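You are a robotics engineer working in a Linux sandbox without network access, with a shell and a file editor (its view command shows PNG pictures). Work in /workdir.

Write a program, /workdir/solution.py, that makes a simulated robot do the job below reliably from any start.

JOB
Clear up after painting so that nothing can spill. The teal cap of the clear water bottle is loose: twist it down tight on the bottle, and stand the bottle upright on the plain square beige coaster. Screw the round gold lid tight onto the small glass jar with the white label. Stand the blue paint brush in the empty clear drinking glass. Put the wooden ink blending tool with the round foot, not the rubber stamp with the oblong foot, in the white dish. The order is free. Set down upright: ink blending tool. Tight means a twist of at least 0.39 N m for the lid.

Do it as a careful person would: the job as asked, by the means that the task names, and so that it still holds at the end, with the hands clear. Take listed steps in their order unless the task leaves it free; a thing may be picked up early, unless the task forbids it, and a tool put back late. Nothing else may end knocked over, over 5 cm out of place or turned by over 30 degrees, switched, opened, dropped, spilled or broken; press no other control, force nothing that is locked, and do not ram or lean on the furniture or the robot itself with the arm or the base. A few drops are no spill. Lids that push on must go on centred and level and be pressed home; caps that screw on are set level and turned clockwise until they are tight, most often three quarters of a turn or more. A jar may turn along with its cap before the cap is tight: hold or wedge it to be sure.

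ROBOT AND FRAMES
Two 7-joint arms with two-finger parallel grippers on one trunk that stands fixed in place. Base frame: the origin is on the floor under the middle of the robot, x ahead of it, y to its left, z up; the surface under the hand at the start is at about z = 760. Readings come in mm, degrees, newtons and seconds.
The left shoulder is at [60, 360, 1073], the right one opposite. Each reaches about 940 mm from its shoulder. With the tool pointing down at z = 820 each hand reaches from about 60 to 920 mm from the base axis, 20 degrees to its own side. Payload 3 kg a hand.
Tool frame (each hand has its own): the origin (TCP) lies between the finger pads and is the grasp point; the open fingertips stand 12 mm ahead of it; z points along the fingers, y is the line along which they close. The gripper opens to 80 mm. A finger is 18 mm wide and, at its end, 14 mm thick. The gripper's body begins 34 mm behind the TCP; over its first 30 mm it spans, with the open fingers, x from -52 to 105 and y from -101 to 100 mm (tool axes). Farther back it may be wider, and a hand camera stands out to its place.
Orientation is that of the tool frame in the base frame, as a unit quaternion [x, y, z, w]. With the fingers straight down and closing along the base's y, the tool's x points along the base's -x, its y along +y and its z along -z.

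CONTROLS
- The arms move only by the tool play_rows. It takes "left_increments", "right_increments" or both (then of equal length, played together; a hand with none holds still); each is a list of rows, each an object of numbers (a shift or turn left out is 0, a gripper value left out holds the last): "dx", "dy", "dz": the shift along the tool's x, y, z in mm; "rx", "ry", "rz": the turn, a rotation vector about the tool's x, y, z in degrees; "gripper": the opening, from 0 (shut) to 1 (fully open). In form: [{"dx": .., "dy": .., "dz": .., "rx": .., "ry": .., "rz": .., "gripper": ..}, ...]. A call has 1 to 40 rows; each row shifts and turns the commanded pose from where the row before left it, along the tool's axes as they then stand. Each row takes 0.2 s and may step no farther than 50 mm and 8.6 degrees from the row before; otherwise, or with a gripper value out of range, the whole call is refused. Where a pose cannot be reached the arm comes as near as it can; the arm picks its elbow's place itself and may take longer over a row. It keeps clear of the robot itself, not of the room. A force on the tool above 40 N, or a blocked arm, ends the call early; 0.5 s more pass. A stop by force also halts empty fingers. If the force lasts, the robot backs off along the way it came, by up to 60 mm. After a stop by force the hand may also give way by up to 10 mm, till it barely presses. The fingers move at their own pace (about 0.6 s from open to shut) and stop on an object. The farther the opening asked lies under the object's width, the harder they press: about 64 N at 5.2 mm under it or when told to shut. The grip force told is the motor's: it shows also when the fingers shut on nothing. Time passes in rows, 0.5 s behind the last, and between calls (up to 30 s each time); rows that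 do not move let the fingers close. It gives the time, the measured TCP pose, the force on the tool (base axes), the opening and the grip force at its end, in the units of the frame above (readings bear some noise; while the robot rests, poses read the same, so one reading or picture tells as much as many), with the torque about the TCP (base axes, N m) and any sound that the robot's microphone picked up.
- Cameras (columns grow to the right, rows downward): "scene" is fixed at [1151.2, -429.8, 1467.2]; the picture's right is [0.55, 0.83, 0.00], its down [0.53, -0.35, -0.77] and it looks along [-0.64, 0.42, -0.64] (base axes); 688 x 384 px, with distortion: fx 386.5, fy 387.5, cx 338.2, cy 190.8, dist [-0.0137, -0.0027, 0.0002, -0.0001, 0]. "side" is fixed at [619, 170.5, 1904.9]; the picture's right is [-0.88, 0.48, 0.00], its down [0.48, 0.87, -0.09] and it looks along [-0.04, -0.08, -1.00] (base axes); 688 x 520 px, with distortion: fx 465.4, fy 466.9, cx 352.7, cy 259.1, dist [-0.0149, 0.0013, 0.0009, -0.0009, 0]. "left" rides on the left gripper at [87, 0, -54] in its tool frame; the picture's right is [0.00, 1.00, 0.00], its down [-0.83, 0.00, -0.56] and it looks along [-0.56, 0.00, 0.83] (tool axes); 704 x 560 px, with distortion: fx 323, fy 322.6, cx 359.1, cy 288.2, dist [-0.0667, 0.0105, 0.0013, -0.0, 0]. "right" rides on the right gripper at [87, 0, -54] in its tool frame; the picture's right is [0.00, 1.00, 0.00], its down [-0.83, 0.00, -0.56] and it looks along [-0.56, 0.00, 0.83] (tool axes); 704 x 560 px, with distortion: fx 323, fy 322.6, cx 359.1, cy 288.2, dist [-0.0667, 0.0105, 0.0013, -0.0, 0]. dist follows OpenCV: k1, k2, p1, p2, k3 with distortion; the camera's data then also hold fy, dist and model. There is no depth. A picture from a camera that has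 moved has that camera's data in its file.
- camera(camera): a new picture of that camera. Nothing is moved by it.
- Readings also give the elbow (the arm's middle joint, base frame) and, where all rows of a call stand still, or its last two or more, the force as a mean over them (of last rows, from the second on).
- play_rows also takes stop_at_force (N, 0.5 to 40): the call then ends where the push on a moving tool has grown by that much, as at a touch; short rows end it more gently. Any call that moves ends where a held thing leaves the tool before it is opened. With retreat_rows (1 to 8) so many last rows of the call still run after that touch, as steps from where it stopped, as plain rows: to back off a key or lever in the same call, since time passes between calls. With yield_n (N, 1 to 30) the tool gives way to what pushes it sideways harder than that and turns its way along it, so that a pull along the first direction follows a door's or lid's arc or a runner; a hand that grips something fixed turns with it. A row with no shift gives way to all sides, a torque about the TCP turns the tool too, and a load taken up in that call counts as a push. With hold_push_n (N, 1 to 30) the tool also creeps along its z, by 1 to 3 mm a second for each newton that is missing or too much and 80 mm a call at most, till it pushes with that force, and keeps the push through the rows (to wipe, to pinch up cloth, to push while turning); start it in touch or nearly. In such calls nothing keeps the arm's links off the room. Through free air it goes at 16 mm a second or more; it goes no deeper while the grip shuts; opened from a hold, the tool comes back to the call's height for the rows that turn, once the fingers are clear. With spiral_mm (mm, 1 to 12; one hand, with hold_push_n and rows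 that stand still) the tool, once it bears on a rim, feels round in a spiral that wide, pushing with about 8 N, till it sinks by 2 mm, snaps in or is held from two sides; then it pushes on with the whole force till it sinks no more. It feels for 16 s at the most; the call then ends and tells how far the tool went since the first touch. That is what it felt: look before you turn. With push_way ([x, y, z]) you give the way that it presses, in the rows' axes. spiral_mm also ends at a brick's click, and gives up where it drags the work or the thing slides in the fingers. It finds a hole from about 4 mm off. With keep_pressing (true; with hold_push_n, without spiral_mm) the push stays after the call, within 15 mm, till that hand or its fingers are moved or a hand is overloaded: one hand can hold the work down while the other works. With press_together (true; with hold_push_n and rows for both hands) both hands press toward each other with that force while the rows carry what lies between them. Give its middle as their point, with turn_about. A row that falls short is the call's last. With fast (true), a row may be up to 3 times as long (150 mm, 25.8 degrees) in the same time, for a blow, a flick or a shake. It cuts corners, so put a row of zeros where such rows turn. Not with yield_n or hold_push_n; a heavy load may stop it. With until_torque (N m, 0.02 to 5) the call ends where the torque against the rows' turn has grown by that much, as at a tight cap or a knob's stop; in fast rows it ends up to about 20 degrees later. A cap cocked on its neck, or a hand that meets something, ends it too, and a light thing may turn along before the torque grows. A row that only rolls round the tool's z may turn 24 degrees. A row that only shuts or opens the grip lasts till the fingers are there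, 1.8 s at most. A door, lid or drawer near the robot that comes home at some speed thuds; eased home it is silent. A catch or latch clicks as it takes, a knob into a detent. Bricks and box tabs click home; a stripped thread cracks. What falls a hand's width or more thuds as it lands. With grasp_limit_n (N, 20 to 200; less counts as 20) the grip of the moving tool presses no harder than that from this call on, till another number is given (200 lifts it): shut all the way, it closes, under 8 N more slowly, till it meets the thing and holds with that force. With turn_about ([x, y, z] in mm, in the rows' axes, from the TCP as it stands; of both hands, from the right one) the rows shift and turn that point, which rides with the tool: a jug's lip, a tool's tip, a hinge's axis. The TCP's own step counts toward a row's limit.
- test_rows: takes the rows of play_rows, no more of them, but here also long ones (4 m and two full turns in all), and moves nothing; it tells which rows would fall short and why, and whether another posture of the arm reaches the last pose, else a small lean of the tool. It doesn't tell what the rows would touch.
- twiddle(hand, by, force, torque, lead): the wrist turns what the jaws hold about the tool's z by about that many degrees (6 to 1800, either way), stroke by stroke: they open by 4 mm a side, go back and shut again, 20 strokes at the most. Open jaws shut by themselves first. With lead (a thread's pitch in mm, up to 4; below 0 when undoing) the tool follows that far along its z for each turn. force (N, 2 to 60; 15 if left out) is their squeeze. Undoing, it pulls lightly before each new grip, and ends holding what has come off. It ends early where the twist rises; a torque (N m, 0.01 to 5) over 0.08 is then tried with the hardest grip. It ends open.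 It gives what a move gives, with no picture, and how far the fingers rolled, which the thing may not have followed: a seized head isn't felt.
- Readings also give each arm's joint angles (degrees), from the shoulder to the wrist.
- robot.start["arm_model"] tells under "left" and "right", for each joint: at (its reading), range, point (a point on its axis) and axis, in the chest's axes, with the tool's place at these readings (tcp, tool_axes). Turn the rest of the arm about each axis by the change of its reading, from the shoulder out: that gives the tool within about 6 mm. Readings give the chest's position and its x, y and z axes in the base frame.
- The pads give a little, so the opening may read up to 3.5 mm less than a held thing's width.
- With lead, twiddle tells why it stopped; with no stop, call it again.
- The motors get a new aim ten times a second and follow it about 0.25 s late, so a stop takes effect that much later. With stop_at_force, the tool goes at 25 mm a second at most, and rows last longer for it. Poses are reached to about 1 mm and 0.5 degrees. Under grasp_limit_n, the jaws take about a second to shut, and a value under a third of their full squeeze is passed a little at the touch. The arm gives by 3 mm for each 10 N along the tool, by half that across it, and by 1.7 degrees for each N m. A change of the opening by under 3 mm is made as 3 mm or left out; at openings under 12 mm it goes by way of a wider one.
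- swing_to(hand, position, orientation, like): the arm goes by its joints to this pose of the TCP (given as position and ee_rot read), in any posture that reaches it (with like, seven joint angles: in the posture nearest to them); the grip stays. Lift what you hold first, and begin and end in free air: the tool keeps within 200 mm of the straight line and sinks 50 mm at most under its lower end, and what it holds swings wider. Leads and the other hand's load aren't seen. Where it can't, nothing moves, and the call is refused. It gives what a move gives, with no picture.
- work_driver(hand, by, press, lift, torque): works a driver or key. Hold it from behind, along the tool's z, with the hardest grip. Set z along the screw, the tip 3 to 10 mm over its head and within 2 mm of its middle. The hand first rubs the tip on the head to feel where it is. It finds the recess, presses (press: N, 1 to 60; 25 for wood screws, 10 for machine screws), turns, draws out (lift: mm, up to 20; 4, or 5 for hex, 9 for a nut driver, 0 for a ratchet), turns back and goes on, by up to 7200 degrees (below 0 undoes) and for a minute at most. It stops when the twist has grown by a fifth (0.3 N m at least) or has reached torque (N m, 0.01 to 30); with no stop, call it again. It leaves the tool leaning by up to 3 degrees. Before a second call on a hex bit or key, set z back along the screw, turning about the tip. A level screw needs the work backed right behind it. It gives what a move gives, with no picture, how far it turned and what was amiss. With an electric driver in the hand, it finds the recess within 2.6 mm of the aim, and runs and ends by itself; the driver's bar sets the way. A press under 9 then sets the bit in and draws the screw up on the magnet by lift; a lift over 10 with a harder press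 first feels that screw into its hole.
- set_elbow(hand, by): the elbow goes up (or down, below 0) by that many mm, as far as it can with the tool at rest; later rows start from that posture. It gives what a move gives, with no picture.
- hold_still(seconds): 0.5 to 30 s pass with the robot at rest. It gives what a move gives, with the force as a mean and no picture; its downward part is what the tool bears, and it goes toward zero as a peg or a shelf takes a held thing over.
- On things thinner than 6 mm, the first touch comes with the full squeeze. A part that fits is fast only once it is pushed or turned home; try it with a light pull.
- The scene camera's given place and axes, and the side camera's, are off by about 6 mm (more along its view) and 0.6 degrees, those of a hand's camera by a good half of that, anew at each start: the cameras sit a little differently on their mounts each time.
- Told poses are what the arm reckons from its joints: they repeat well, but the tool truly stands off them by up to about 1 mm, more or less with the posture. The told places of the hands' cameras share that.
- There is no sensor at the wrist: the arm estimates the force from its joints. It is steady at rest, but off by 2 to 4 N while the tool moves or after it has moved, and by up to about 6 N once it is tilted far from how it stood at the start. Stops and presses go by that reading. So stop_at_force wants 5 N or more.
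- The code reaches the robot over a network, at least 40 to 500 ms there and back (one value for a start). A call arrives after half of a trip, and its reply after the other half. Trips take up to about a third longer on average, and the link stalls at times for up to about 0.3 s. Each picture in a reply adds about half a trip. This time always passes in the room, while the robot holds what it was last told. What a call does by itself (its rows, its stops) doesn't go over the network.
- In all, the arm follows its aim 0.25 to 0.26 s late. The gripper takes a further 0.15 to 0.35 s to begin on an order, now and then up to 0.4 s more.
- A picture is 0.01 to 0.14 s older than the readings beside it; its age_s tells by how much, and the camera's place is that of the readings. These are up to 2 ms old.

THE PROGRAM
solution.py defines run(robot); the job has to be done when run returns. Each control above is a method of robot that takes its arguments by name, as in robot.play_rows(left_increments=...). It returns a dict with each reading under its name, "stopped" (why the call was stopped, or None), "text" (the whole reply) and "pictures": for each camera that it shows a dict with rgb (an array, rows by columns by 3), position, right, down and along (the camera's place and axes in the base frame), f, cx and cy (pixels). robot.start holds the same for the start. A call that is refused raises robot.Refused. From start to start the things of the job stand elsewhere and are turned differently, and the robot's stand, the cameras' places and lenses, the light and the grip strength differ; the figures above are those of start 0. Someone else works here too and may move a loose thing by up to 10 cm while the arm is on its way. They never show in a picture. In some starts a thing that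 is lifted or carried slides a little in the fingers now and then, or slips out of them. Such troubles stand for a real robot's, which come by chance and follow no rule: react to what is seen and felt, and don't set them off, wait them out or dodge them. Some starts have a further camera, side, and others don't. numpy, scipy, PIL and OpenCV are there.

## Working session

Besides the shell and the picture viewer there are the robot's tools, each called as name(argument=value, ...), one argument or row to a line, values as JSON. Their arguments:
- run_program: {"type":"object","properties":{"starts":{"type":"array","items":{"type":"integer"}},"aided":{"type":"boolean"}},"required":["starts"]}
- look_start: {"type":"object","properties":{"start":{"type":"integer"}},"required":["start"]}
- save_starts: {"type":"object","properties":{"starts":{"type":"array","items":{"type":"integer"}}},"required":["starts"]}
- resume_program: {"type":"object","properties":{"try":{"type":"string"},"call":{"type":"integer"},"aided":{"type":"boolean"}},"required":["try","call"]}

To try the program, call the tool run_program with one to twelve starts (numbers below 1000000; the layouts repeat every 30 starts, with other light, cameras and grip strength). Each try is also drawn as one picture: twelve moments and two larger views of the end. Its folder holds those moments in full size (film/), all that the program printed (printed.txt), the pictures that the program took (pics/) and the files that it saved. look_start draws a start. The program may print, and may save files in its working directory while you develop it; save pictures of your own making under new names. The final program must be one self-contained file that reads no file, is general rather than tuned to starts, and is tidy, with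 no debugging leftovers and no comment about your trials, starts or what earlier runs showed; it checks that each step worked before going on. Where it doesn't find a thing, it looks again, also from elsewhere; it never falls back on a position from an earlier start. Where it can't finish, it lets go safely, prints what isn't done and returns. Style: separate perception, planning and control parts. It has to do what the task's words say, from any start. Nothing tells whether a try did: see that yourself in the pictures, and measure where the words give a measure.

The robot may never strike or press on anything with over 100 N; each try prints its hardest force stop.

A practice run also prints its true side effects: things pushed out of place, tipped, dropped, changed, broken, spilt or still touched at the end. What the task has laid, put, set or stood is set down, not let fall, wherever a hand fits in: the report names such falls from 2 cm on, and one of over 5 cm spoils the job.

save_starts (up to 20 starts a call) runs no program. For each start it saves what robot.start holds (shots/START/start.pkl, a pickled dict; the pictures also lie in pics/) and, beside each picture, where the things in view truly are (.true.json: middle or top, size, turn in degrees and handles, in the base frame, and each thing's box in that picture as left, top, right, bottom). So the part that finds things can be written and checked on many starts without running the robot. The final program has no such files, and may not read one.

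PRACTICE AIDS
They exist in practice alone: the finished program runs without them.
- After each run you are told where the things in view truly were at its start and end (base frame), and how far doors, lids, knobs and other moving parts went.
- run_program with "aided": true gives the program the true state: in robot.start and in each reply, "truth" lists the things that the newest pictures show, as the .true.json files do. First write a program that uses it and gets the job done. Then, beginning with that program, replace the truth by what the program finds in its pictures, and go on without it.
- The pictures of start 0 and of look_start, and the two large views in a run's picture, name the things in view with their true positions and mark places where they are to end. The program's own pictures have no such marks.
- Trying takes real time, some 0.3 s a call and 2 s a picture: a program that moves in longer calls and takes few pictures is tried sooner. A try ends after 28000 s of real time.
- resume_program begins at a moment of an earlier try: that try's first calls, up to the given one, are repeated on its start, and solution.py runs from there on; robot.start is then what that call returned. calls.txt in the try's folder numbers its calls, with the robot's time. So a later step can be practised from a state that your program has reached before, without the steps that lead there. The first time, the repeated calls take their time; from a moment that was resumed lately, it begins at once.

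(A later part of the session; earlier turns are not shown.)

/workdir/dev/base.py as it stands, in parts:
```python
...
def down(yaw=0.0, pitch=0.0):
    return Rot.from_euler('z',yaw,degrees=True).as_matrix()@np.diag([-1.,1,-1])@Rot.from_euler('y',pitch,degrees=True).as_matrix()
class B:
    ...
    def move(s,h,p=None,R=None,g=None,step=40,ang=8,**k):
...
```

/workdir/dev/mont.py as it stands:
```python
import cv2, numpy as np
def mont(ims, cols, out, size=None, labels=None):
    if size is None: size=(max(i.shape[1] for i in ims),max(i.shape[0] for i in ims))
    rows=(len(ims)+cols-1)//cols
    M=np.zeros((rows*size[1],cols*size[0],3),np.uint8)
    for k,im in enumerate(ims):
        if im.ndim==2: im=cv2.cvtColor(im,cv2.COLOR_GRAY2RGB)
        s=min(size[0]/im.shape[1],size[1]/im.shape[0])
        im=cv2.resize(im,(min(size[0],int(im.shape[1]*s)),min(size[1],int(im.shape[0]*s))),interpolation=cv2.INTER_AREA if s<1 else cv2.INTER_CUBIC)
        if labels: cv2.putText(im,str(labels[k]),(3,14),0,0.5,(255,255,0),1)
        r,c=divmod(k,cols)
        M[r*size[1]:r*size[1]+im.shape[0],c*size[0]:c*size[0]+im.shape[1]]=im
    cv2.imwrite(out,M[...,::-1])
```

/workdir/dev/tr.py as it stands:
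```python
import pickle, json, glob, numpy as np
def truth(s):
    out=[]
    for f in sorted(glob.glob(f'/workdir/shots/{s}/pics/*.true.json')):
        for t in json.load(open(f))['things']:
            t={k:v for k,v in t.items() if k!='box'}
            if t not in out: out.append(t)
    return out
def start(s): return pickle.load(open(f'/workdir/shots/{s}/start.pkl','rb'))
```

```bash
cd /workdir && ls runs/003_start0 runs/003_start0/film; ls runs/003_start0/pics | head -8; ls runs/003_start0/pics | wc -l; sed -e "s/'size': \[[^]]*\], //g" -e "s/'foot_top_z': \[[^]]*\]//g" -e "s/'name': //g" -e "s/joints allow a turn about the tool's z of//" -e "s/'centre': //g" runs/003_start0/printed.txt | cut -c1-420 | head -90; head -5 runs/003_start0/calls.txt
```

```text
runs/003_start0:
calls.txt
film
film.png
pics
printed.txt
solution.py

runs/003_start0/film:
00_0s.png
01_7s.png
02_20s.png
03_25s.png
04_32s.png
05_43s.png
06_48s.png
07_59s.png
08_65s.png
09_71s.png
10_82s.png
11_86s.png
000_left.json
000_left.png
000_right.json
000_right.png
000_scene.json
000_scene.png
000_side.json
000_side.png
8
<class 'list'> [{'water bottle', [543.0, 130.0, 844.0], 'yaw': -130.0, 'tilt': 0, }, {'chipboard blank', [557.0, 229.0, 762.0], 'yaw': -167.0, 'tilt': 0, }, {'
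time_s: 1.8
left_position: [543.1, 129.8, 996.4]
left_ee_rot: [0.0, 1.0, 0.001, 0.001]
left_ft_force: [-0.4, -1.2, 0.9]
left_wrist_torque: [0.12, -0.05, 0.15]
left_opening: 79.9
left_grasp_force: 0.1
left_joint angles: [13.7, 3.1, 11.9, 126.6, -0.9, 50.4, 26.1]
left_elbow: [151.1, 319.9, 1384.0]
right_position: [537.8, -265.5, 1149.8]
right_ee_rot: [0.0, 1.0, 0.0, 0.0]
right_ft_force: [0.0, 0.2, -0.4]
right_wrist_torque: [-0.02, 0.02, -0.04]
right_opening: 79.9
right_grasp_force: 0.0
right_joint angles: [5.5, -13.2, 5.2, 121.5, 1.2, 71.6, 10.2]
right_elbow: [66.9, -352.0, 1399.0]
left : [230.0, -90.0]
chest position: [0.1, 0.1, 1072.9]
chest axes: [[1.0, 0.0, 0.0001], [0.0, 1.0, -0.0001], [-0.0001, 0.0001, 1.0]] ['stopped', 'text', 'time_s', 'left_position', 'left_ee_rot', 'left_ft_force', 'left_wrist_torque', 'left_opening', 'left_grasp_force', 'left_joint angles', 'left_elbow', 'right_position', 'right_ee_rot', 'right_ft_force', 'right_wrist_torque', 'right_opening', 'right_grasp_force', 'right_joint angles', 'right_elbow', "left ", 'chest positi
at cap t 8.9 [543.2 130.7 928.1] yaw 100.1 F [-0.9, -0.5, 0.5] T [0.04, -0.06, 0.04] open 48.0 0.0 | None ["left : [330.0, -30.0]"]
grip t 10.6 [543.  130.7 928.1] yaw 100.1 F [-1.2, -0.5, 0.4] T [0.03, -0.07, 0.06] open 30.5 64.1 | None ["left : [330.0, -30.0]"]
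turn t 11.8 [542.9 130.3 928. ] yaw 85.1 F [-1.2, 0.7, 0.5] T [-0.17, -0.11, 0.02] open 30.5 63.7 | None ["left : [310.0, -50.0]"]
{'lid', [543.0, 130.0, 926.0], 'yaw': -145.0, 'tilt': 0, } {'water bottle', [543.0, 130.0, 844.0], 'yaw': -143.0, 'tilt': 0, }
turn t 13.1 [543.2 130.5 928. ] yaw 69.9 F [-0.7, -0.3, 0.6] T [0.0, -0.02, -0.02] open 30.5 64.1 | None ["left : [300.0, -60.0]"]
{'lid', [544.0, 130.0, 926.0], 'yaw': -160.0, 'tilt': 0, } {'water bottle', [543.0, 130.0, 844.0], 'yaw': -158.0, 'tilt': 0, }
turn t 14.3 [543.2 130.  927.7] yaw 54.9 F [-0.4, 0.4, 1.2] T [-0.03, -0.08, 0.1] open 30.5 63.7 | None ["left : [280.0, -80.0]"]
{'lid', [544.0, 130.0, 927.0], 'yaw': -175.0, 'tilt': 0, } {'water bottle', [544.0, 130.0, 844.0], 'yaw': -172.0, 'tilt': 0, }
turn t 15.6 [543.7 130.3 927.7] yaw 40.1 F [-1.2, -0.8, -0.2] T [0.09, -0.24, 0.01] open 30.5 64.2 | None ["left : [270.0, -90.0]"]
{'lid', [544.0, 130.0, 927.0], 'yaw': 170.0, 'tilt': 0, } {'water bottle', [544.0, 130.0, 844.0], 'yaw': 173.0, 'tilt': 0, }
turn t 16.8 [543.7 130.2 927.7] yaw 25.0 F [-0.7, 0.2, 2.1] T [-0.05, -0.24, -0.12] open 30.5 64.2 | None ["left : [250.0, -110.0]"]
{'lid', [544.0, 130.0, 926.0], 'yaw': 155.0, 'tilt': 0, } {'water bottle', [544.0, 130.0, 844.0], 'yaw': 161.0, 'tilt': 0, }
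turn t 18.1 [543.4 130.2 927.7] yaw 9.9 F [-1.4, 0.4, 1.3] T [0.26, 0.03, 0.05] open 30.5 64.1 | None ["left : [240.0, -120.0]"]
{'lid', [543.0, 130.0, 926.0], 'yaw': 140.0, 'tilt': 0, } {'water bottle', [543.0, 130.0, 844.0], 'yaw': 149.0, 'tilt': 0, }
turn press t 19.5 [544.9 130.1 927.8] yaw -9.8 F [-6.1, 1.2, 28.8] T [0.25, 0.16, -0.07] open 30.5 64.0 | None ["left : [220.0, -140.0]"]
{'lid', [545.0, 130.0, 926.0], 'yaw': 120.0, 'tilt': 0, } {'water bottle', [544.0, 130.0, 844.0], 'yaw': 148.0, 'tilt': 0, }
turn press t 21.0 [545.2 129.8 927.6] yaw -30.1 F [-5.7, 1.0, 28.7] T [0.19, 0.25, 0.03] open 30.5 63.9 | None ["left : [200.0, -160.0]"]
{'lid', [545.0, 130.0, 926.0], 'yaw': 100.0, 'tilt': 0, } {'water bottle', [544.0, 130.0, 844.0], 'yaw': 148.0, 'tilt': 1, }
turn press t 22.4 [545.  129.6 927.4] yaw -49.8 F [-3.6, 1.9, 29.3] T [-0.01, 0.32, -0.01] open 30.5 64.3 | None ["left : [180.0, -180.0]"]
{'lid', [545.0, 130.0, 926.0], 'yaw': 80.0, 'tilt': 0, } {'water bottle', [544.0, 130.0, 844.0], 'yaw': 148.0, 'tilt': 1, }
turn press t 23.9 [544.6 129.1 927.1] yaw -69.9 F [-5.0, 1.6, 27.5] T [0.11, 0.26, -0.06] open 30.5 64.2 | None ["left : [160.0, -200.0]"]
{'lid', [545.0, 130.0, 926.0], 'yaw': 60.0, 'tilt': 0, } {'water bottle', [544.0, 130.0, 844.0], 'yaw': 148.0, 'tilt': 1, }
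turn press t 25.4 [544.4 129.1 926.9] yaw -89.8 F [-5.2, 0.7, 31.2] T [0.19, 0.4, 0.09] open 30.5 63.1 | None ["left : [140.0, -220.0]"]
{'lid', [545.0, 130.0, 925.0], 'yaw': 40.0, 'tilt': 0, } {'water bottle', [544.0, 130.0, 844.0], 'yaw': 148.0, 'tilt': 1, }
turn press t 26.8 [544.1 128.9 926.5] yaw -109.7 F [-4.9, 1.2, 27.6] T [0.1, 0.28, 0.06] open 30.5 63.9 | None ["left : [120.0, -240.0]"]
{'lid', [545.0, 130.0, 925.0], 'yaw': 20.0, 'tilt': 0, } {'water bottle', [544.0, 130.0, 844.0], 'yaw': 147.0, 'tilt': 0, }
turn press t 28.2 [544.5 129.3 926.4] yaw -129.9 F [-6.8, 2.1, 30.2] T [0.22, 0.35, -0.03] open 30.5 64.0 | None ["left : [100.0, -260.0]"]
{'lid', [546.0, 130.0, 925.0], 'yaw': 0.0, 'tilt': 0, } {'water bottle', [545.0, 130.0, 844.0], 'yaw': 147.0, 'tilt': 1, }
turn press t 29.7 [544.6 129.1 926.1] yaw -149.7 F [-5.6, 2.3, 29.7] T [0.22, 0.45, 0.08] open 30.5 64.0 | None ["left : [80.0, -280.0]"]
{'lid', [546.0, 130.0, 925.0], 'yaw': -20.0, 'tilt': 0, } {'water bottle', [545.0, 130.0, 844.0], 'yaw': 147.0, 'tilt': 1, }
open t 31.6 [544.8 129.3 926.1] yaw -149.7 F [-0.6, 0.2, 0.6] T [-0.08, -0.14, -0.01] open 56.4 0.0 | None ["left : [80.0, -280.0]"]
at lid t 41.0 [ 620.3 -219.4  773.2] yaw 0.1 F [0.0, -0.2, -2.9] T [-0.08, 0.02, 0.25] open 79.9 0.1 | None ["right : [140.0, -260.0]"]
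grip t 42.8 [ 620.2 -219.4  772.9] yaw -0.0 F [-0.4, -0.2, -2.9] T [-0.08, 0.01, 0.29] open 46.3 63.0 | None ["right : [140.0, -260.0]"]
over t 47.9 [ 673.  -335.4  899.3] yaw 119.7 F [0.2, 2.0, -1.2] T [-0.22, 0.16, -0.01] open 45.6 58.9 | None ["right : [270.0, -120.0]"]
over t 48.7 [ 673.5 -334.4  870.5] yaw 120.3 F [-0.1, 0.5, -1.0] T [-0.04, 0.0, 0.11] open 45.6 59.2 | None ["right : [270.0, -120.0]"]
touch t 51.6 [ 673.4 -335.2  852.3] yaw 120.3 F [-0.1, -0.3, 0.3] T [-0.02, 0.04, 0.17] open 45.6 58.9 | stopped in row 11 (right hand): the force on the tool changed by as much as was asked; the commanded pose now lies on the row's line, as far along as the tool got ["right : [270.0, -120.0]", "stopped in row 11 (right hand): the force on the tool changed by as much as was asked; the commanded pose now lies on the r
{'lid', [673.0, -335.0, 847.0], 'yaw': 41.0, 'tilt': 0, } {'clip jar', [673.0, -336.0, 804.0], 'yaw': -154.0, 'tilt': 0, }
turn press t 53.1 [ 674.3 -334.2  851.9] yaw 90.4 F [-1.8, 0.0, 7.2] T [0.22, 0.11, 0.13] open 45.6 58.8 | None ["right : [240.0, -150.0]"]
{'lid', [674.0, -335.0, 847.0], 'yaw': 11.0, 'tilt': 0, } {'clip jar', [674.0, -335.0, 804.0], 'yaw': -158.0, 'tilt': 0, }
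turn press t 54.5 [ 674.4 -334.3  851.5] yaw 60.7 F [-3.4, 0.8, 9.0] T [0.0, 0.0, 0.17] open 45.6 59.3 | None ["right : [210.0, -180.0]"]
{'lid', [674.0, -335.0, 846.0], 'yaw': -19.0, 'tilt': 0, } {'clip jar', [674.0, -335.0, 804.0], 'yaw': -159.0, 'tilt': 0, }
turn press t 56.0 [ 674.1 -334.5  851.1] yaw 30.3 F [-0.7, 0.2, 9.1] T [0.09, 0.14, 0.23] open 45.6 58.9 | None ["right : [180.0, -210.0]"]
{'lid', [674.0, -335.0, 846.0], 'yaw': -49.0, 'tilt': 0, } {'clip jar', [674.0, -335.0, 804.0], 'yaw': -159.0, 'tilt': 0, }
turn press t 57.4 [ 674.3 -334.4  850.8] yaw 0.3 F [0.1, -1.5, 9.0] T [0.26, 0.31, 0.05] open 45.6 59.2 | None ["right : [150.0, -240.0]"]
{'lid', [674.0, -335.0, 846.0], 'yaw': -79.0, 'tilt': 0, } {'clip jar', [674.0, -335.0, 804.0], 'yaw': -159.0, 'tilt': 0, }
turn press t 58.9 [ 674.1 -334.5  850.4] yaw -29.8 F [-1.1, -1.8, 8.2] T [0.17, 0.13, 0.09] open 45.6 59.2 | None ["right : [120.0, -270.0]"]
{'lid', [674.0, -335.0, 845.0], 'yaw': -109.0, 'tilt': 0, } {'clip jar', [674.0, -335.0, 804.0], 'yaw': -160.0, 'tilt': 0, }
turn press t 60.3 [ 674.3 -334.5  850. ] yaw -59.6 F [0.8, -0.1, 11.1] T [0.02, 0.27, 0.01] open 45.6 59.3 | None ["right : [90.0, -300.0]"]
{'lid', [674.0, -335.0, 845.0], 'yaw': -139.0, 'tilt': 0, } {'clip jar', [674.0, -335.0, 804.0], 'yaw': -160.0, 'tilt': 0, }
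turn press t 61.8 [ 674.1 -334.7  849.9] yaw -89.7 F [-0.3, -1.3, 9.1] T [0.2, 0.3, 0.09] open 45.6 59.4 | None ["right : [60.0, -330.0]"]
{'lid', [674.0, -335.0, 845.0], 'yaw': -169.0, 'tilt': 0, } {'clip jar', [674.0, -335.0, 804.0], 'yaw': -160.0, 'tilt': 0, }
turn press t 63.2 [ 674.1 -334.7  849.6] yaw -119.6 F [-0.1, -1.0, 9.7] T [0.14, 0.17, 0.11] open 45.6 59.7 | None ["right : [30.0, -360.0]"]
{'lid', [674.0, -335.0, 844.0], 'yaw': 161.0, 'tilt': 0, } {'clip jar', [674.0, -335.0, 804.0], 'yaw': -160.0, 'tilt': 0, }
open t 65.3 [ 674.  -334.5  849.6] yaw -119.6 F [0.4, -0.6, -1.2] T [0.06, 0.14, 0.08] open 63.6 0.0 | None ["right : [30.0, -360.0]"]
grip t 70.5 [ 673.5 -334.6  843.1] yaw 120.3 F [0.4, -0.7, -0.2] T [0.06, 0.2, 0.06] open 46.3 63.9 | None ["right : [270.0, -120.0]"]
turn press t 72.0 [ 675.8 -335.7  842.8] yaw 90.8 F [-6.7, -2.2, 30.9] T [-0.32, 0.89, 0.29] open 46.3 64.0 | None ["right : [240.0, -150.0]"]
{'lid', [675.0, -336.0, 844.0], 'yaw': 132.0, 'tilt': 0, } {'clip jar', [675.0, -336.0, 804.0], 'yaw': -171.0, 'tilt': 0, }
turn press t 73.5 [ 674.3 -335.3  842.9] yaw 60.6 F [-6.8, -2.9, 30.0] T [0.33, 1.0, 0.28] open 46.3 64.0 | None ["right : [210.0, -180.0]"]
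{'lid', [674.0, -335.0, 844.0], 'yaw': 101.0, 'tilt': 1, } {'clip jar', [674.0, -336.0, 804.0], 'yaw': 159.0, 'tilt': 1, }
turn press t 74.9 [ 674.1 -333.3  842.8] yaw 31.1 F [-9.2, -0.4, 31.2] T [0.6, 0.76, 0.43] open 46.3 64.0 | None ["right : [180.0, -210.0]"]
{'lid', [674.0, -333.0, 844.0], 'yaw': 72.0, 'tilt': 1, } {'clip jar', [674.0, -334.0, 804.0], 'yaw': 130.0, 'tilt': 0, }
turn press t 76.3 [ 675.1 -331.4  842.6] yaw 0.9 F [-8.3, 5.3, 28.8] T [0.56, 0.23, 0.31] open 46.3 63.9 | None ["right : [150.0, -240.0]"]
{'lid', [675.0, -331.0, 844.0], 'yaw': 42.0, 'tilt': 0, } {'clip jar', [675.0, -331.0, 804.0], 'yaw': 99.0, 'tilt': 0, }
turn press t 77.8 [ 676.9 -331.8  842.7] yaw -29.0 F [-2.0, 4.3, 30.5] T [0.67, 0.11, 0.25] open 46.3 63.9 | None ["right : [120.0, -270.0]"]
{'lid', [677.0, -332.0, 844.0], 'yaw': 12.0, 'tilt': 0, } {'clip jar', [676.0, -332.0, 804.0], 'yaw': 70.0, 'tilt': 0, }
turn press t 79.2 [ 678.4 -331.2  842.7] yaw -59.0 F [-0.5, 4.5, 29.9] T [0.26, -0.2, 0.13] open 46.3 64.0 | None ["right : [90.0, -300.0]"]
{'lid', [678.0, -331.0, 844.0], 'yaw': -18.0, 'tilt': 0, } {'clip jar', [678.0, -331.0, 804.0], 'yaw': 40.0, 'tilt': 0, }
turn press t 80.7 [ 679.5 -332.8  842.6] yaw -89.2 F [1.6, 1.1, 30.3] T [-0.01, -0.24, 0.23] open 46.3 64.0 | None ["right : [60.0, -330.0]"]
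{'lid', [679.0, -333.0, 844.0], 'yaw': -48.0, 'tilt': 0, } {'clip jar', [679.0, -333.0, 804.0], 'yaw': 10.0, 'tilt': 0, }
1 1.8 s play_rows
2 7.3 s play_rows
3 8.9 s play_rows
4 10.6 s play_rows
5 11.8 s play_rows
```

View /workdir/runs/003_start0/film.png

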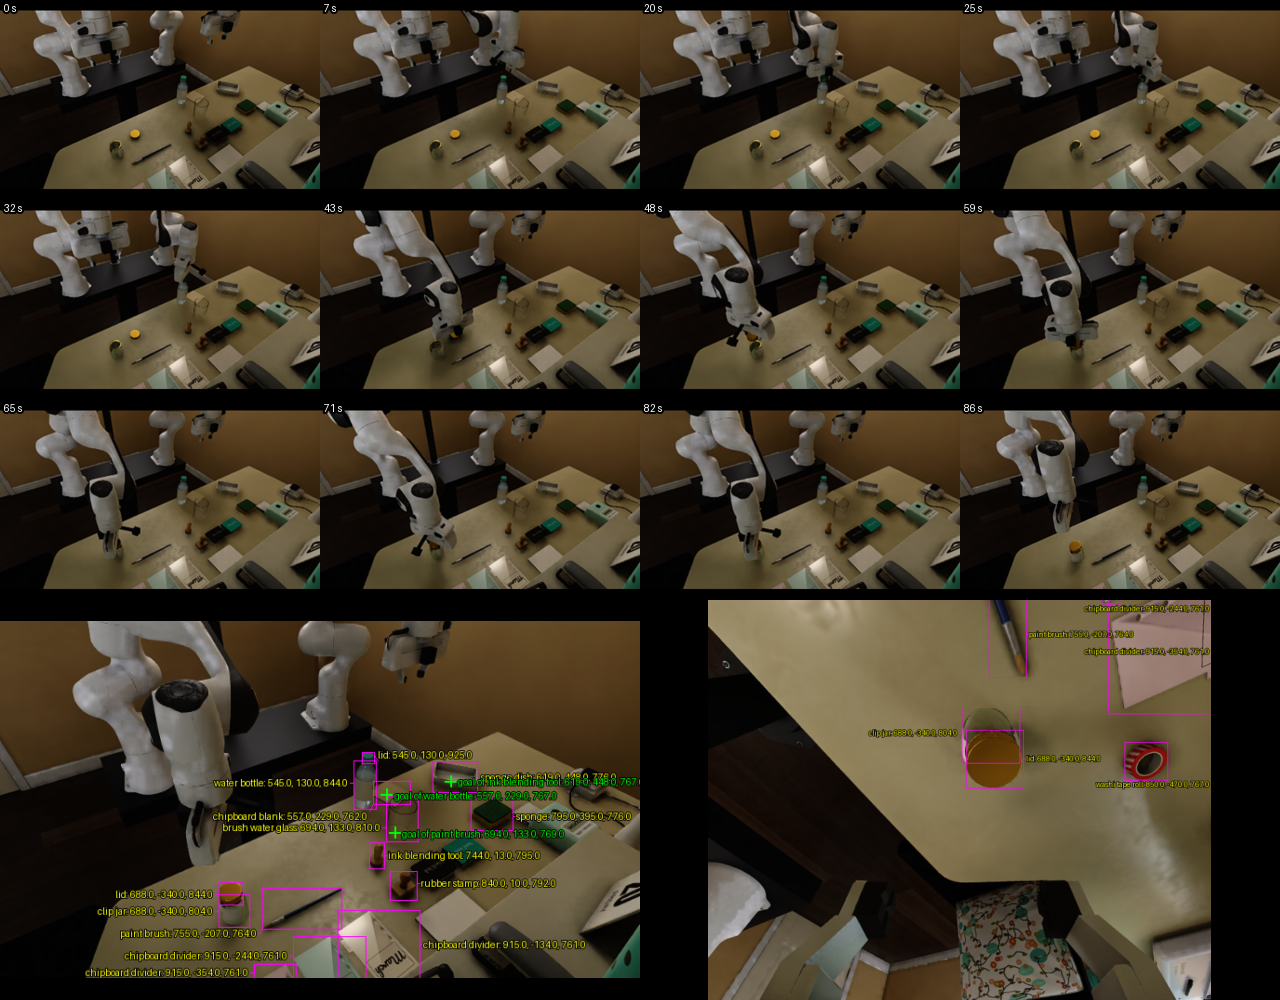

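```bash
cd /workdir && cat >> dev/base.py <<'E'
def att(az,lean):
    """camera toward azimuth az; fingers swung by lean toward az"""
    return down(az-180,lean)
def full(o):
    return [l for l in o['text'].split('\n') if not l.startswith(('left_','right_','chest','time_s')) and 'allow a turn' not in l]
E
cat dev/base.py - > solution.py <<'E'
def run(robot):
    b=B(robot); s=robot.start
    log=[]
    def J(h,tag):
        print(tag,b.last['time_s'],b.last[h+'_position'],b.last[h+'_joint angles'],b.last[h+'_ft_force'],b.last[h+'_wrist_torque'],full(b.last))
        log.append({k:v for k,v in b.last.items() if k!='pictures'})
    J('right','start')
    b.move('right',[600,-300,1050],att(90,0)); J('right','a')
    b.move('right',[600,-300,1050],att(90,45)); J('right','b')
    b.move('right',[600,-200,1050],att(90,90)); J('right','c')
    b.move('left',[600,120,1050],att(180,0)); J('left','a')
    robot.camera(camera='right')
    b.move('left',[600,120,1050],att(90,0)); J('left','a')
    robot.camera(camera='right')
    b.move('left',[600,120,1050],att(180,0)); J('left','a')
    b.move('left',[600,120,1050],att(270,0)); J('left','a')
    robot.camera(camera='right')
    b.move('left',[600,200,1050],att(270,90)); J('left','a')
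    robot.camera(camera='scene');robot.camera(camera='side')
    b.move('right',[673,-450,1050],att(90,85)); J('right','c')
    b.move('right',[673,-450,900],att(90,85)); J('right','c')
    b.move('right',[673,-450,830],att(90,90)); J('right','c')
    robot.camera(camera='right');robot.camera(camera='scene')
    b.move('right',[673,-450,790],step=5,stop_at_force=8); J('right','touch90')
    b.move('right',[673,-450,830],att(90,90)); J('right','c')
    b.move('right',[673,-450,830],att(90,80)); J('right','c')
    b.move('right',[673,-450,770],step=5,stop_at_force=8); J('right','touch80')
    b.move('right',[673,-450,1000],att(90,85)); J('right','c')
    b.move('right',[543,-20,1000],att(90,85)); J('right','c')
    b.move('right',[543,-20,860],att(90,85)); J('right','c')
    robot.camera(camera='right');robot.camera(camera='scene')
    b.move('right',[543,-20,1000],att(90,85)); J('right','c')
    b.move('right',[744,-80,1000],att(90,85)); J('right','c')
    b.move('right',[744,-80,900],att(90,70)); J('right','c')
    robot.camera(camera='right')
    pickle.dump(log,open('log.pkl','wb'))
E
```

```text
(no output)
```

run_program(
  starts=[0],
  aided=true,
)

```text
start 0: the program ran to its end; ended at 45 s after 31 calls; force stops 0; side effects: none; picture: runs/004_start0/film.png
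truly, at the start (base frame, mm): water bottle middle [543.0, 130.0, 844.0], turned -130.0 degrees; chipboard blank middle [557.0, 229.0, 762.0], turned -167.0 degrees; clip jar middle [673.0, -335.0, 804.0], turned -154.0 degrees; paint brush middle [755.0, -207.0, 764.0], turned 87.0 degrees; water jar top [694.0, 133.0, 769.0], turned 64.0 degrees; ink blending tool middle [744.0, 13.0, 795.0], turned -13.0 degrees; sponge dish middle [619.0, 448.0, 776.0], turned -143.0 degrees; lid middle [543.0, 130.0, 926.0], turned -130.0 degrees; brush water glass middle [694.0, 133.0, 810.0], turned 64.0 degrees; lid middle [620.0, -220.0, 767.0], turned -90.0 degrees; ink pad lid middle [840.0, 220.0, 776.0], turned -90.0 degrees; ink pad middle [840.0, 220.0, 768.0], turned -90.0 degrees; sponge middle [795.0, 395.0, 776.0]; ink pad lid middle [840.0, 110.0, 776.0], turned -90.0 degrees
truly, at the end (base frame, mm): water bottle middle [543.0, 130.0, 844.0], turned -130.0 degrees; chipboard blank middle [557.0, 229.0, 762.0], turned -167.0 degrees; clip jar middle [673.0, -335.0, 804.0], turned -154.0 degrees; paint brush middle [755.0, -207.0, 764.0], turned 87.0 degrees; water jar top [694.0, 133.0, 769.0], turned 64.0 degrees; ink blending tool middle [744.0, 13.0, 795.0], turned -13.0 degrees; sponge dish middle [619.0, 448.0, 776.0], turned -143.0 degrees; lid middle [543.0, 130.0, 926.0], turned -130.0 degrees; rubber stamp middle [840.0, 10.0, 792.0], turned -90.0 degrees; chipboard divider middle [915.0, -134.0, 761.0], turned -88.0 degrees; lid middle [620.0, -220.0, 767.0], turned -90.0 degrees; brush water glass middle [694.0, 133.0, 810.0], turned 64.0 degrees; ink pad lid middle [840.0, 110.0, 776.0], turned -90.0 degrees; ink pad middle [840.0, 110.0,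 768.0], turned -90.0 degrees; chipboard divider middle [915.0, -244.0, 761.0], turned -90.0 degrees; day planner pad middle [965.0, 50.0, 764.0], turned -90.0 degrees
0.0, -199.9, 1050.9] [-11.1, 16.8, 5.9, 122.0, 84.4, 92.2, 41.2] [-1.6, 2.1, -1.4] [0.21, -0.14, -0.32] []
a 8.3 [600.7, 120.4, 1048.8] [13.6, 8.8, 10.9, 110.8, -2.0, 60.7, 25.3] [-0.4, 0.2, 0.6] [-0.1, -0.11, 0.04] []
a 11.6 [600.1, 119.7, 1050.7] [8.2, 8.8, 16.6, 110.7, -2.9, 61.0, -64.1] [-0.7, -0.1, -0.8] [0.0, -0.14, -0.08] []
a 14.9 [599.7, 119.9, 1049.8] [13.6, 8.5, 10.9, 111.1, -1.8, 60.5, 25.4] [0.4, -0.4, 1.0] [0.06, 0.03, -0.02] []
a 17.9 [599.4, 119.7, 1049.8] [18.8, 8.3, 5.4, 111.2, -0.7, 60.4, 114.6] [-0.4, -1.1, 0.1] [0.07, -0.14, 0.11] []
a 21.4 [601.0, 200.0, 1049.9] [-5.7, 17.1, 0.2, 121.7, 85.5, 93.8, 40.9] [-2.8, 2.1, -0.2] [0.0, -0.15, 0.51] []
c 23.9 [671.2, -450.3, 1049.7] [-25.7, 36.9, -3.3, 88.1, 70.3, 110.8, 49.5] [-2.9, 3.0, -2.3] [0.3, 0.03, -0.42] []
c 25.3 [673.3, -450.4, 899.7] [-25.7, 52.1, -2.6, 83.7, 68.1, 106.0, 39.4] [-0.5, 2.4, -1.7] [0.15, 0.04, -0.16] []
c 26.5 [673.1, -449.9, 830.4] [-27.5, 64.0, -0.6, 75.0, 68.3, 108.1, 37.1] [-1.5, 3.3, -0.5] [0.09, 0.01, -0.15] []
touch90 28.9 [673.1, -449.8, 811.7] [-27.6, 66.6, -0.4, 73.0, 68.0, 107.6, 36.7] [-1.1, 2.1, 0.0] [0.14, 0.14, -0.11] ["stopped in row 6 (right hand): the force on the tool changed by as much as was asked; the commanded pose now lies on the row's line, as far along as the tool got"]
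c 29.7 [672.4, -450.2, 829.7] [-27.9, 64.3, -0.1, 75.0, 68.2, 108.2, 37.4] [-0.7, 3.2, -2.0] [0.2, 0.07, -0.28] []
c 30.9 [672.9, -450.8, 830.0] [-24.4, 58.2, -3.2, 80.5, 65.3, 100.7, 36.2] [-1.1, 2.7, -1.1] [0.07, -0.02, -0.21] []
touch80 33.3 [673.6, -449.8, 803.2] [-24.5, 61.7, -2.8, 78.1, 65.0, 99.8, 35.3] [-0.4, 1.7, -1.0] [0.01, 0.1, -0.03] ["stopped in row 8 (right hand): the force on the tool changed by as much as was asked; the commanded pose now lies on the row's line, as far along as the tool got"]
c 34.9 [672.2, -450.1, 999.6] [-27.8, 41.4, -0.2, 87.6, 67.8, 108.2, 46.3] [-1.3, 2.5, -2.4] [0.16, 0.01, -0.23] []
c 38.0 [544.6, -20.4, 1000.9] [-1.5, 16.7, 20.4, 128.6, 99.3, 70.7, 33.6] [-1.4, 1.9, -2.2] [0.13, 0.04, -0.24] []
c 39.4 [542.5, -19.8, 860.0] [1.7, 37.0, 16.3, 121.8, 98.4, 71.5, 20.2] [-0.6, 2.9, -1.1] [0.13, 0.05, 0.04] []
c 41.3 [543.6, -19.8, 999.4] [0.0, 16.4, 19.0, 128.6, 99.0, 70.6, 34.7] [-0.4, 2.7, -2.9] [0.21, 0.03, -0.09] []
c 43.1 [743.6, -80.1, 1000.4] [-2.2, 42.6, 12.7, 87.4, 83.7, 76.3, 51.2] [-1.1, 3.3, -2.7] [0.34, 0.05, -0.32] []
c 44.5 [744.3, -78.6, 901.1] [3.5, 47.5, 8.6, 86.2, 76.5, 65.3, 50.6] [0.2, 2.1, -2.7] [0.21, 0.1, -0.08] []
```

```bash
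cd /workdir && ls runs/004_start0 runs/004_start0/pics | tr '\n' ' '; head -4 runs/004_start0/printed.txt; python3 -c "
import sys,glob; sys.path.insert(0,'dev')
from mont import *
fs=[f for f in sorted(glob.glob('runs/004_start0/pics/*.png')) if '000_' not in f]
ims=[(255*(cv2.imread(f)[...,::-1]/255.)**0.7).astype('uint8') for f in fs]
mont(ims,4,'pics/m1.png',(520,414),[f[-14:] for f in fs])
"
```

```text
runs/004_start0: calls.txt film film.png log.pkl pics printed.txt solution.py  runs/004_start0/pics: 000_left.json 000_left.png 000_right.json 000_right.png 000_scene.json 000_scene.png 000_side.json 000_side.png 006_right.json 006_right.png 009_right.json 009_right.png 013_right.json 013_right.png 015_scene.json 015_scene.png 016_side.json 016_side.png 021_right.json 021_right.png 022_scene.json 022_scene.png 032_right.json 032_right.png 033_scene.json 033_scene.png 037_right.json 037_right.png start 0.0 [537.9, -265.6, 1149.7] [5.5, -13.2, 5.2, 121.5, 1.2, 71.6, 10.2] [0.0, 0.0, 0.0] [0.0, 0.0, 0.0] []
a 3.0 [600.2, -300.1, 1049.6] [-1.0, 0.5, 7.4, 121.2, -0.2, 58.2, 96.6] [0.4, 1.0, -0.7] [-0.12, 0.09, 0.13] []
b 5.0 [600.2, -299.5, 1050.5] [-8.2, 4.4, 1.5, 120.8, 48.2, 70.2, 59.8] [-0.3, 1.4, -1.3] [-0.06, 0.09, 0.1] []
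c 6.9 [600.0, -199.9, 1050.9] [-11.1, 16.8, 5.9, 122.0, 84.4, 92.2, 41.2] [-1.6, 2.1, -1.4] [0.21, -0.14, -0.32] []
```

View /workdir/pics/m1.png

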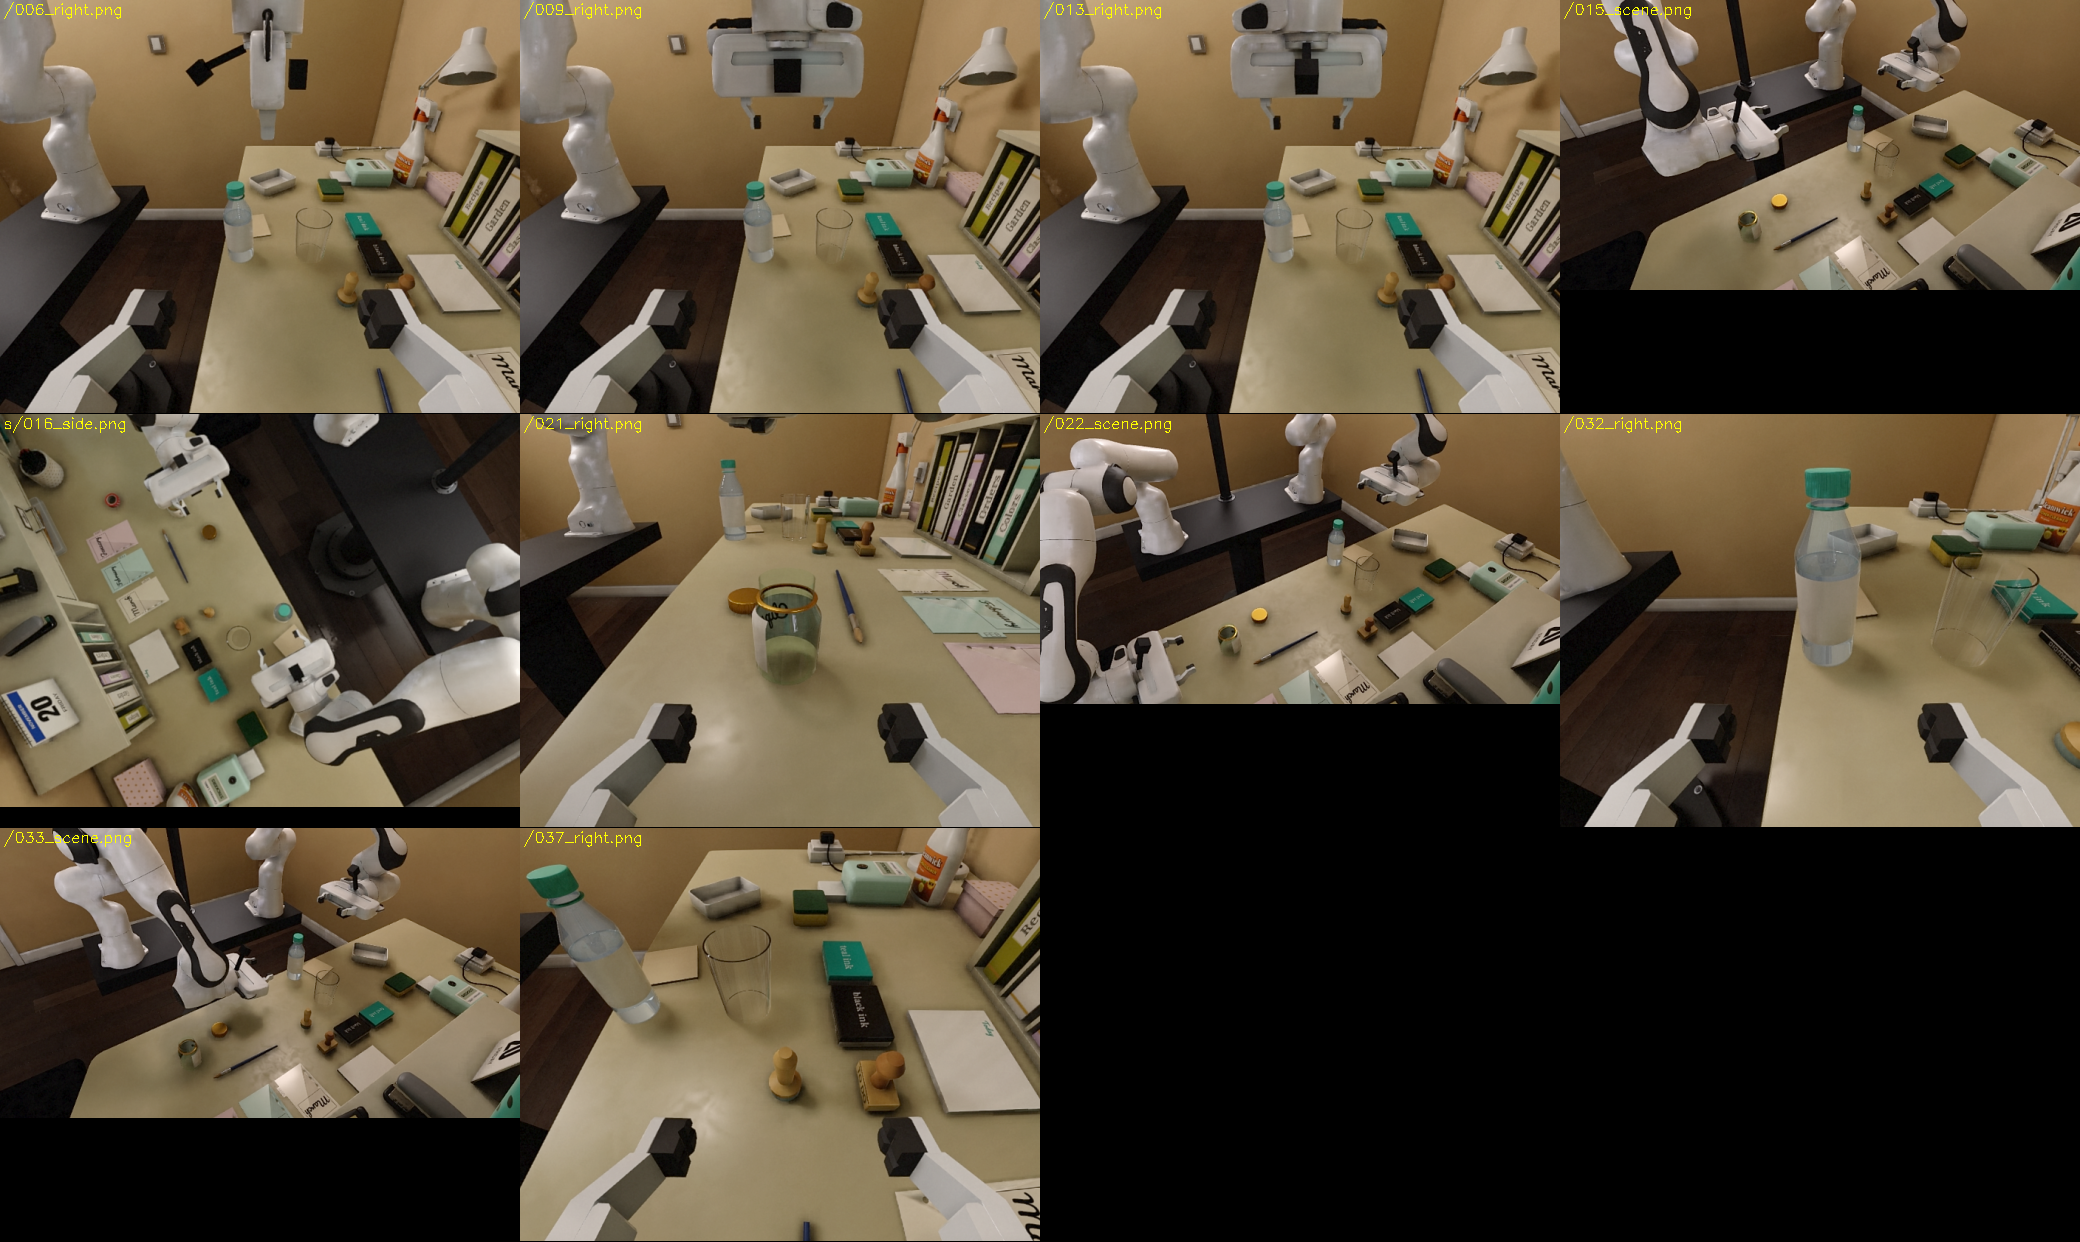

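```bash
cd /workdir && cat > dev/cam.py <<'E'
import json, cv2, numpy as np
def load(f):
    c=json.load(open(f[:-4]+'.json'))
    c={k:(np.array(v) if isinstance(v,list) else v) for k,v in c.items()}
    c['rgb']=np.ascontiguousarray(cv2.imread(f)[...,::-1]); return c
def proj(c,P):
    d=np.asarray(P,float)-c['position']; z=d@c['along']; x=d@c['right']/z; y=d@c['down']/z
    k1,k2,p1,p2,k3=c['dist']; r2=x*x+y*y; g=1+k1*r2+k2*r2*r2+k3*r2**3
    return np.stack([c['cx']+c['f']*(x*g+2*p1*x*y+p2*(r2+2*x*x)),c['cy']+c['fy']*(y*g+p1*(r2+2*y*y)+2*p2*x*y)],-1)
def rect(c,o,u,v,ur,vr,s=4,grid=10,gam=0.7):
    U,V=np.meshgrid(np.arange(ur[0],ur[1],1/s),np.arange(vr[1],vr[0],-1/s))
    p=proj(c,np.array(o)+U[...,None]*np.array(u)+V[...,None]*np.array(v)).astype('f')
    im=cv2.remap(c['rgb'],p[...,0],p[...,1],cv2.INTER_CUBIC); im=(255*(im/255.)**gam).astype('uint8')
    if grid:
        for a in range(ur[0],ur[1],grid):
            for b in range(vr[0],vr[1],grid):
                cv2.circle(im,(int((a-ur[0])*s),int((vr[1]-b)*s)),2 if (a%50==0 and b%50==0) else 1,(255,0,0) if a==0 or b==0 else (0,80,255),-1)
    return im
E
python3 -c "
import sys,glob; sys.path.insert(0,'dev')
from mont import *; from cam import *
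D='runs/004_start0/pics/'
X,Z=[1,0,0],[0,0,1]
ims=[rect(load(D+'006_right.png'),[600.7,120.4,1048.8],X,Z,(-130,130),(-20,170),2.5),
rect(load(D+'009_right.png'),[600.1,119.7,1050.7],X,Z,(-130,130),(-20,170),2.5),
rect(load(D+'013_right.png'),[599.4,119.7-95,1049.8],X,Z,(-130,130),(-20,170),2.5),
rect(load(D+'021_right.png'),[673,-335,760],X,Z,(-70,70),(-10,100),4.3),
rect(load(D+'032_right.png'),[543,130,760],X,Z,(-70,70),(-10,180),2.5),
rect(load(D+'037_right.png'),[744,13,760],X,Z,(-40,130),(-20,90),3.8)]
mont(ims,3,'pics/m1.png',(650,475))
"
```

```text
(no output)
```

View /workdir/pics/m1.png

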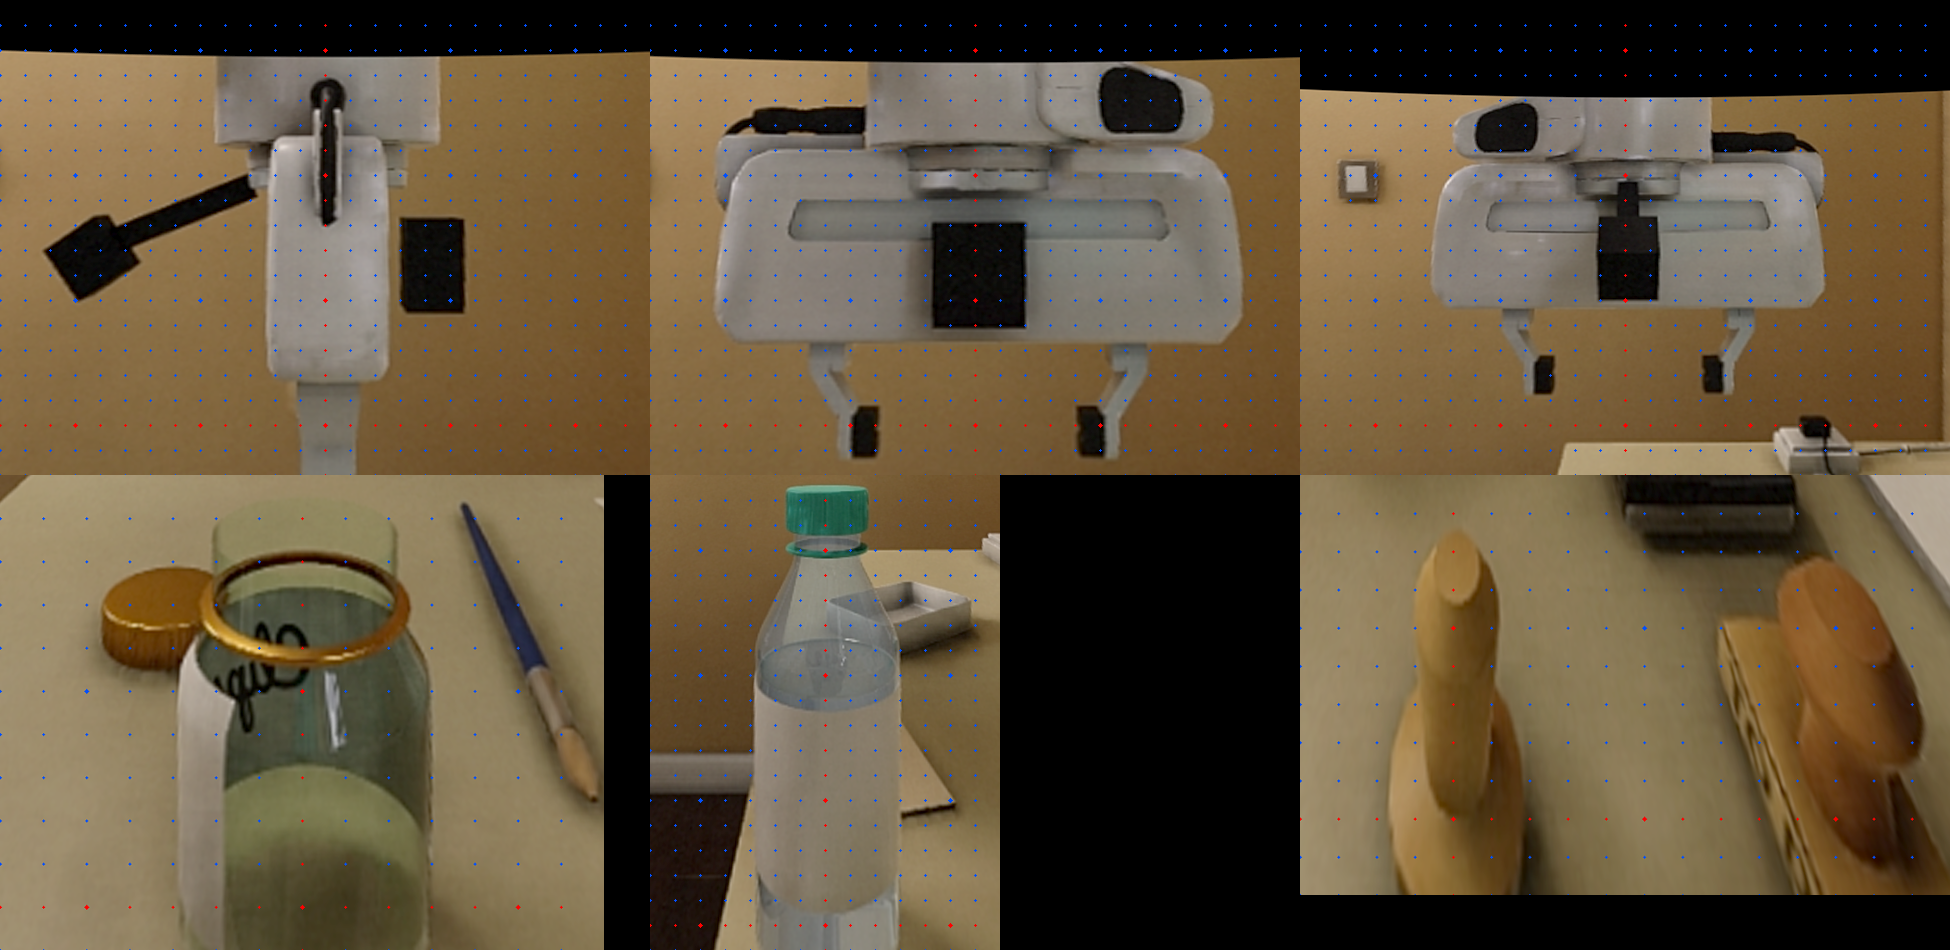

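```bash
cd /workdir
cat dev/base.py - > solution.py <<'E'
def run(robot):
    b=B(robot)
    for h,y in (('right',-380),('left',120),('left',290),('left',460),('right',-210),('right',-40)):
        b.move(h,[630,y,1125],att(180,15)); robot.camera(camera=h)
E
```

```text
(no output)
```

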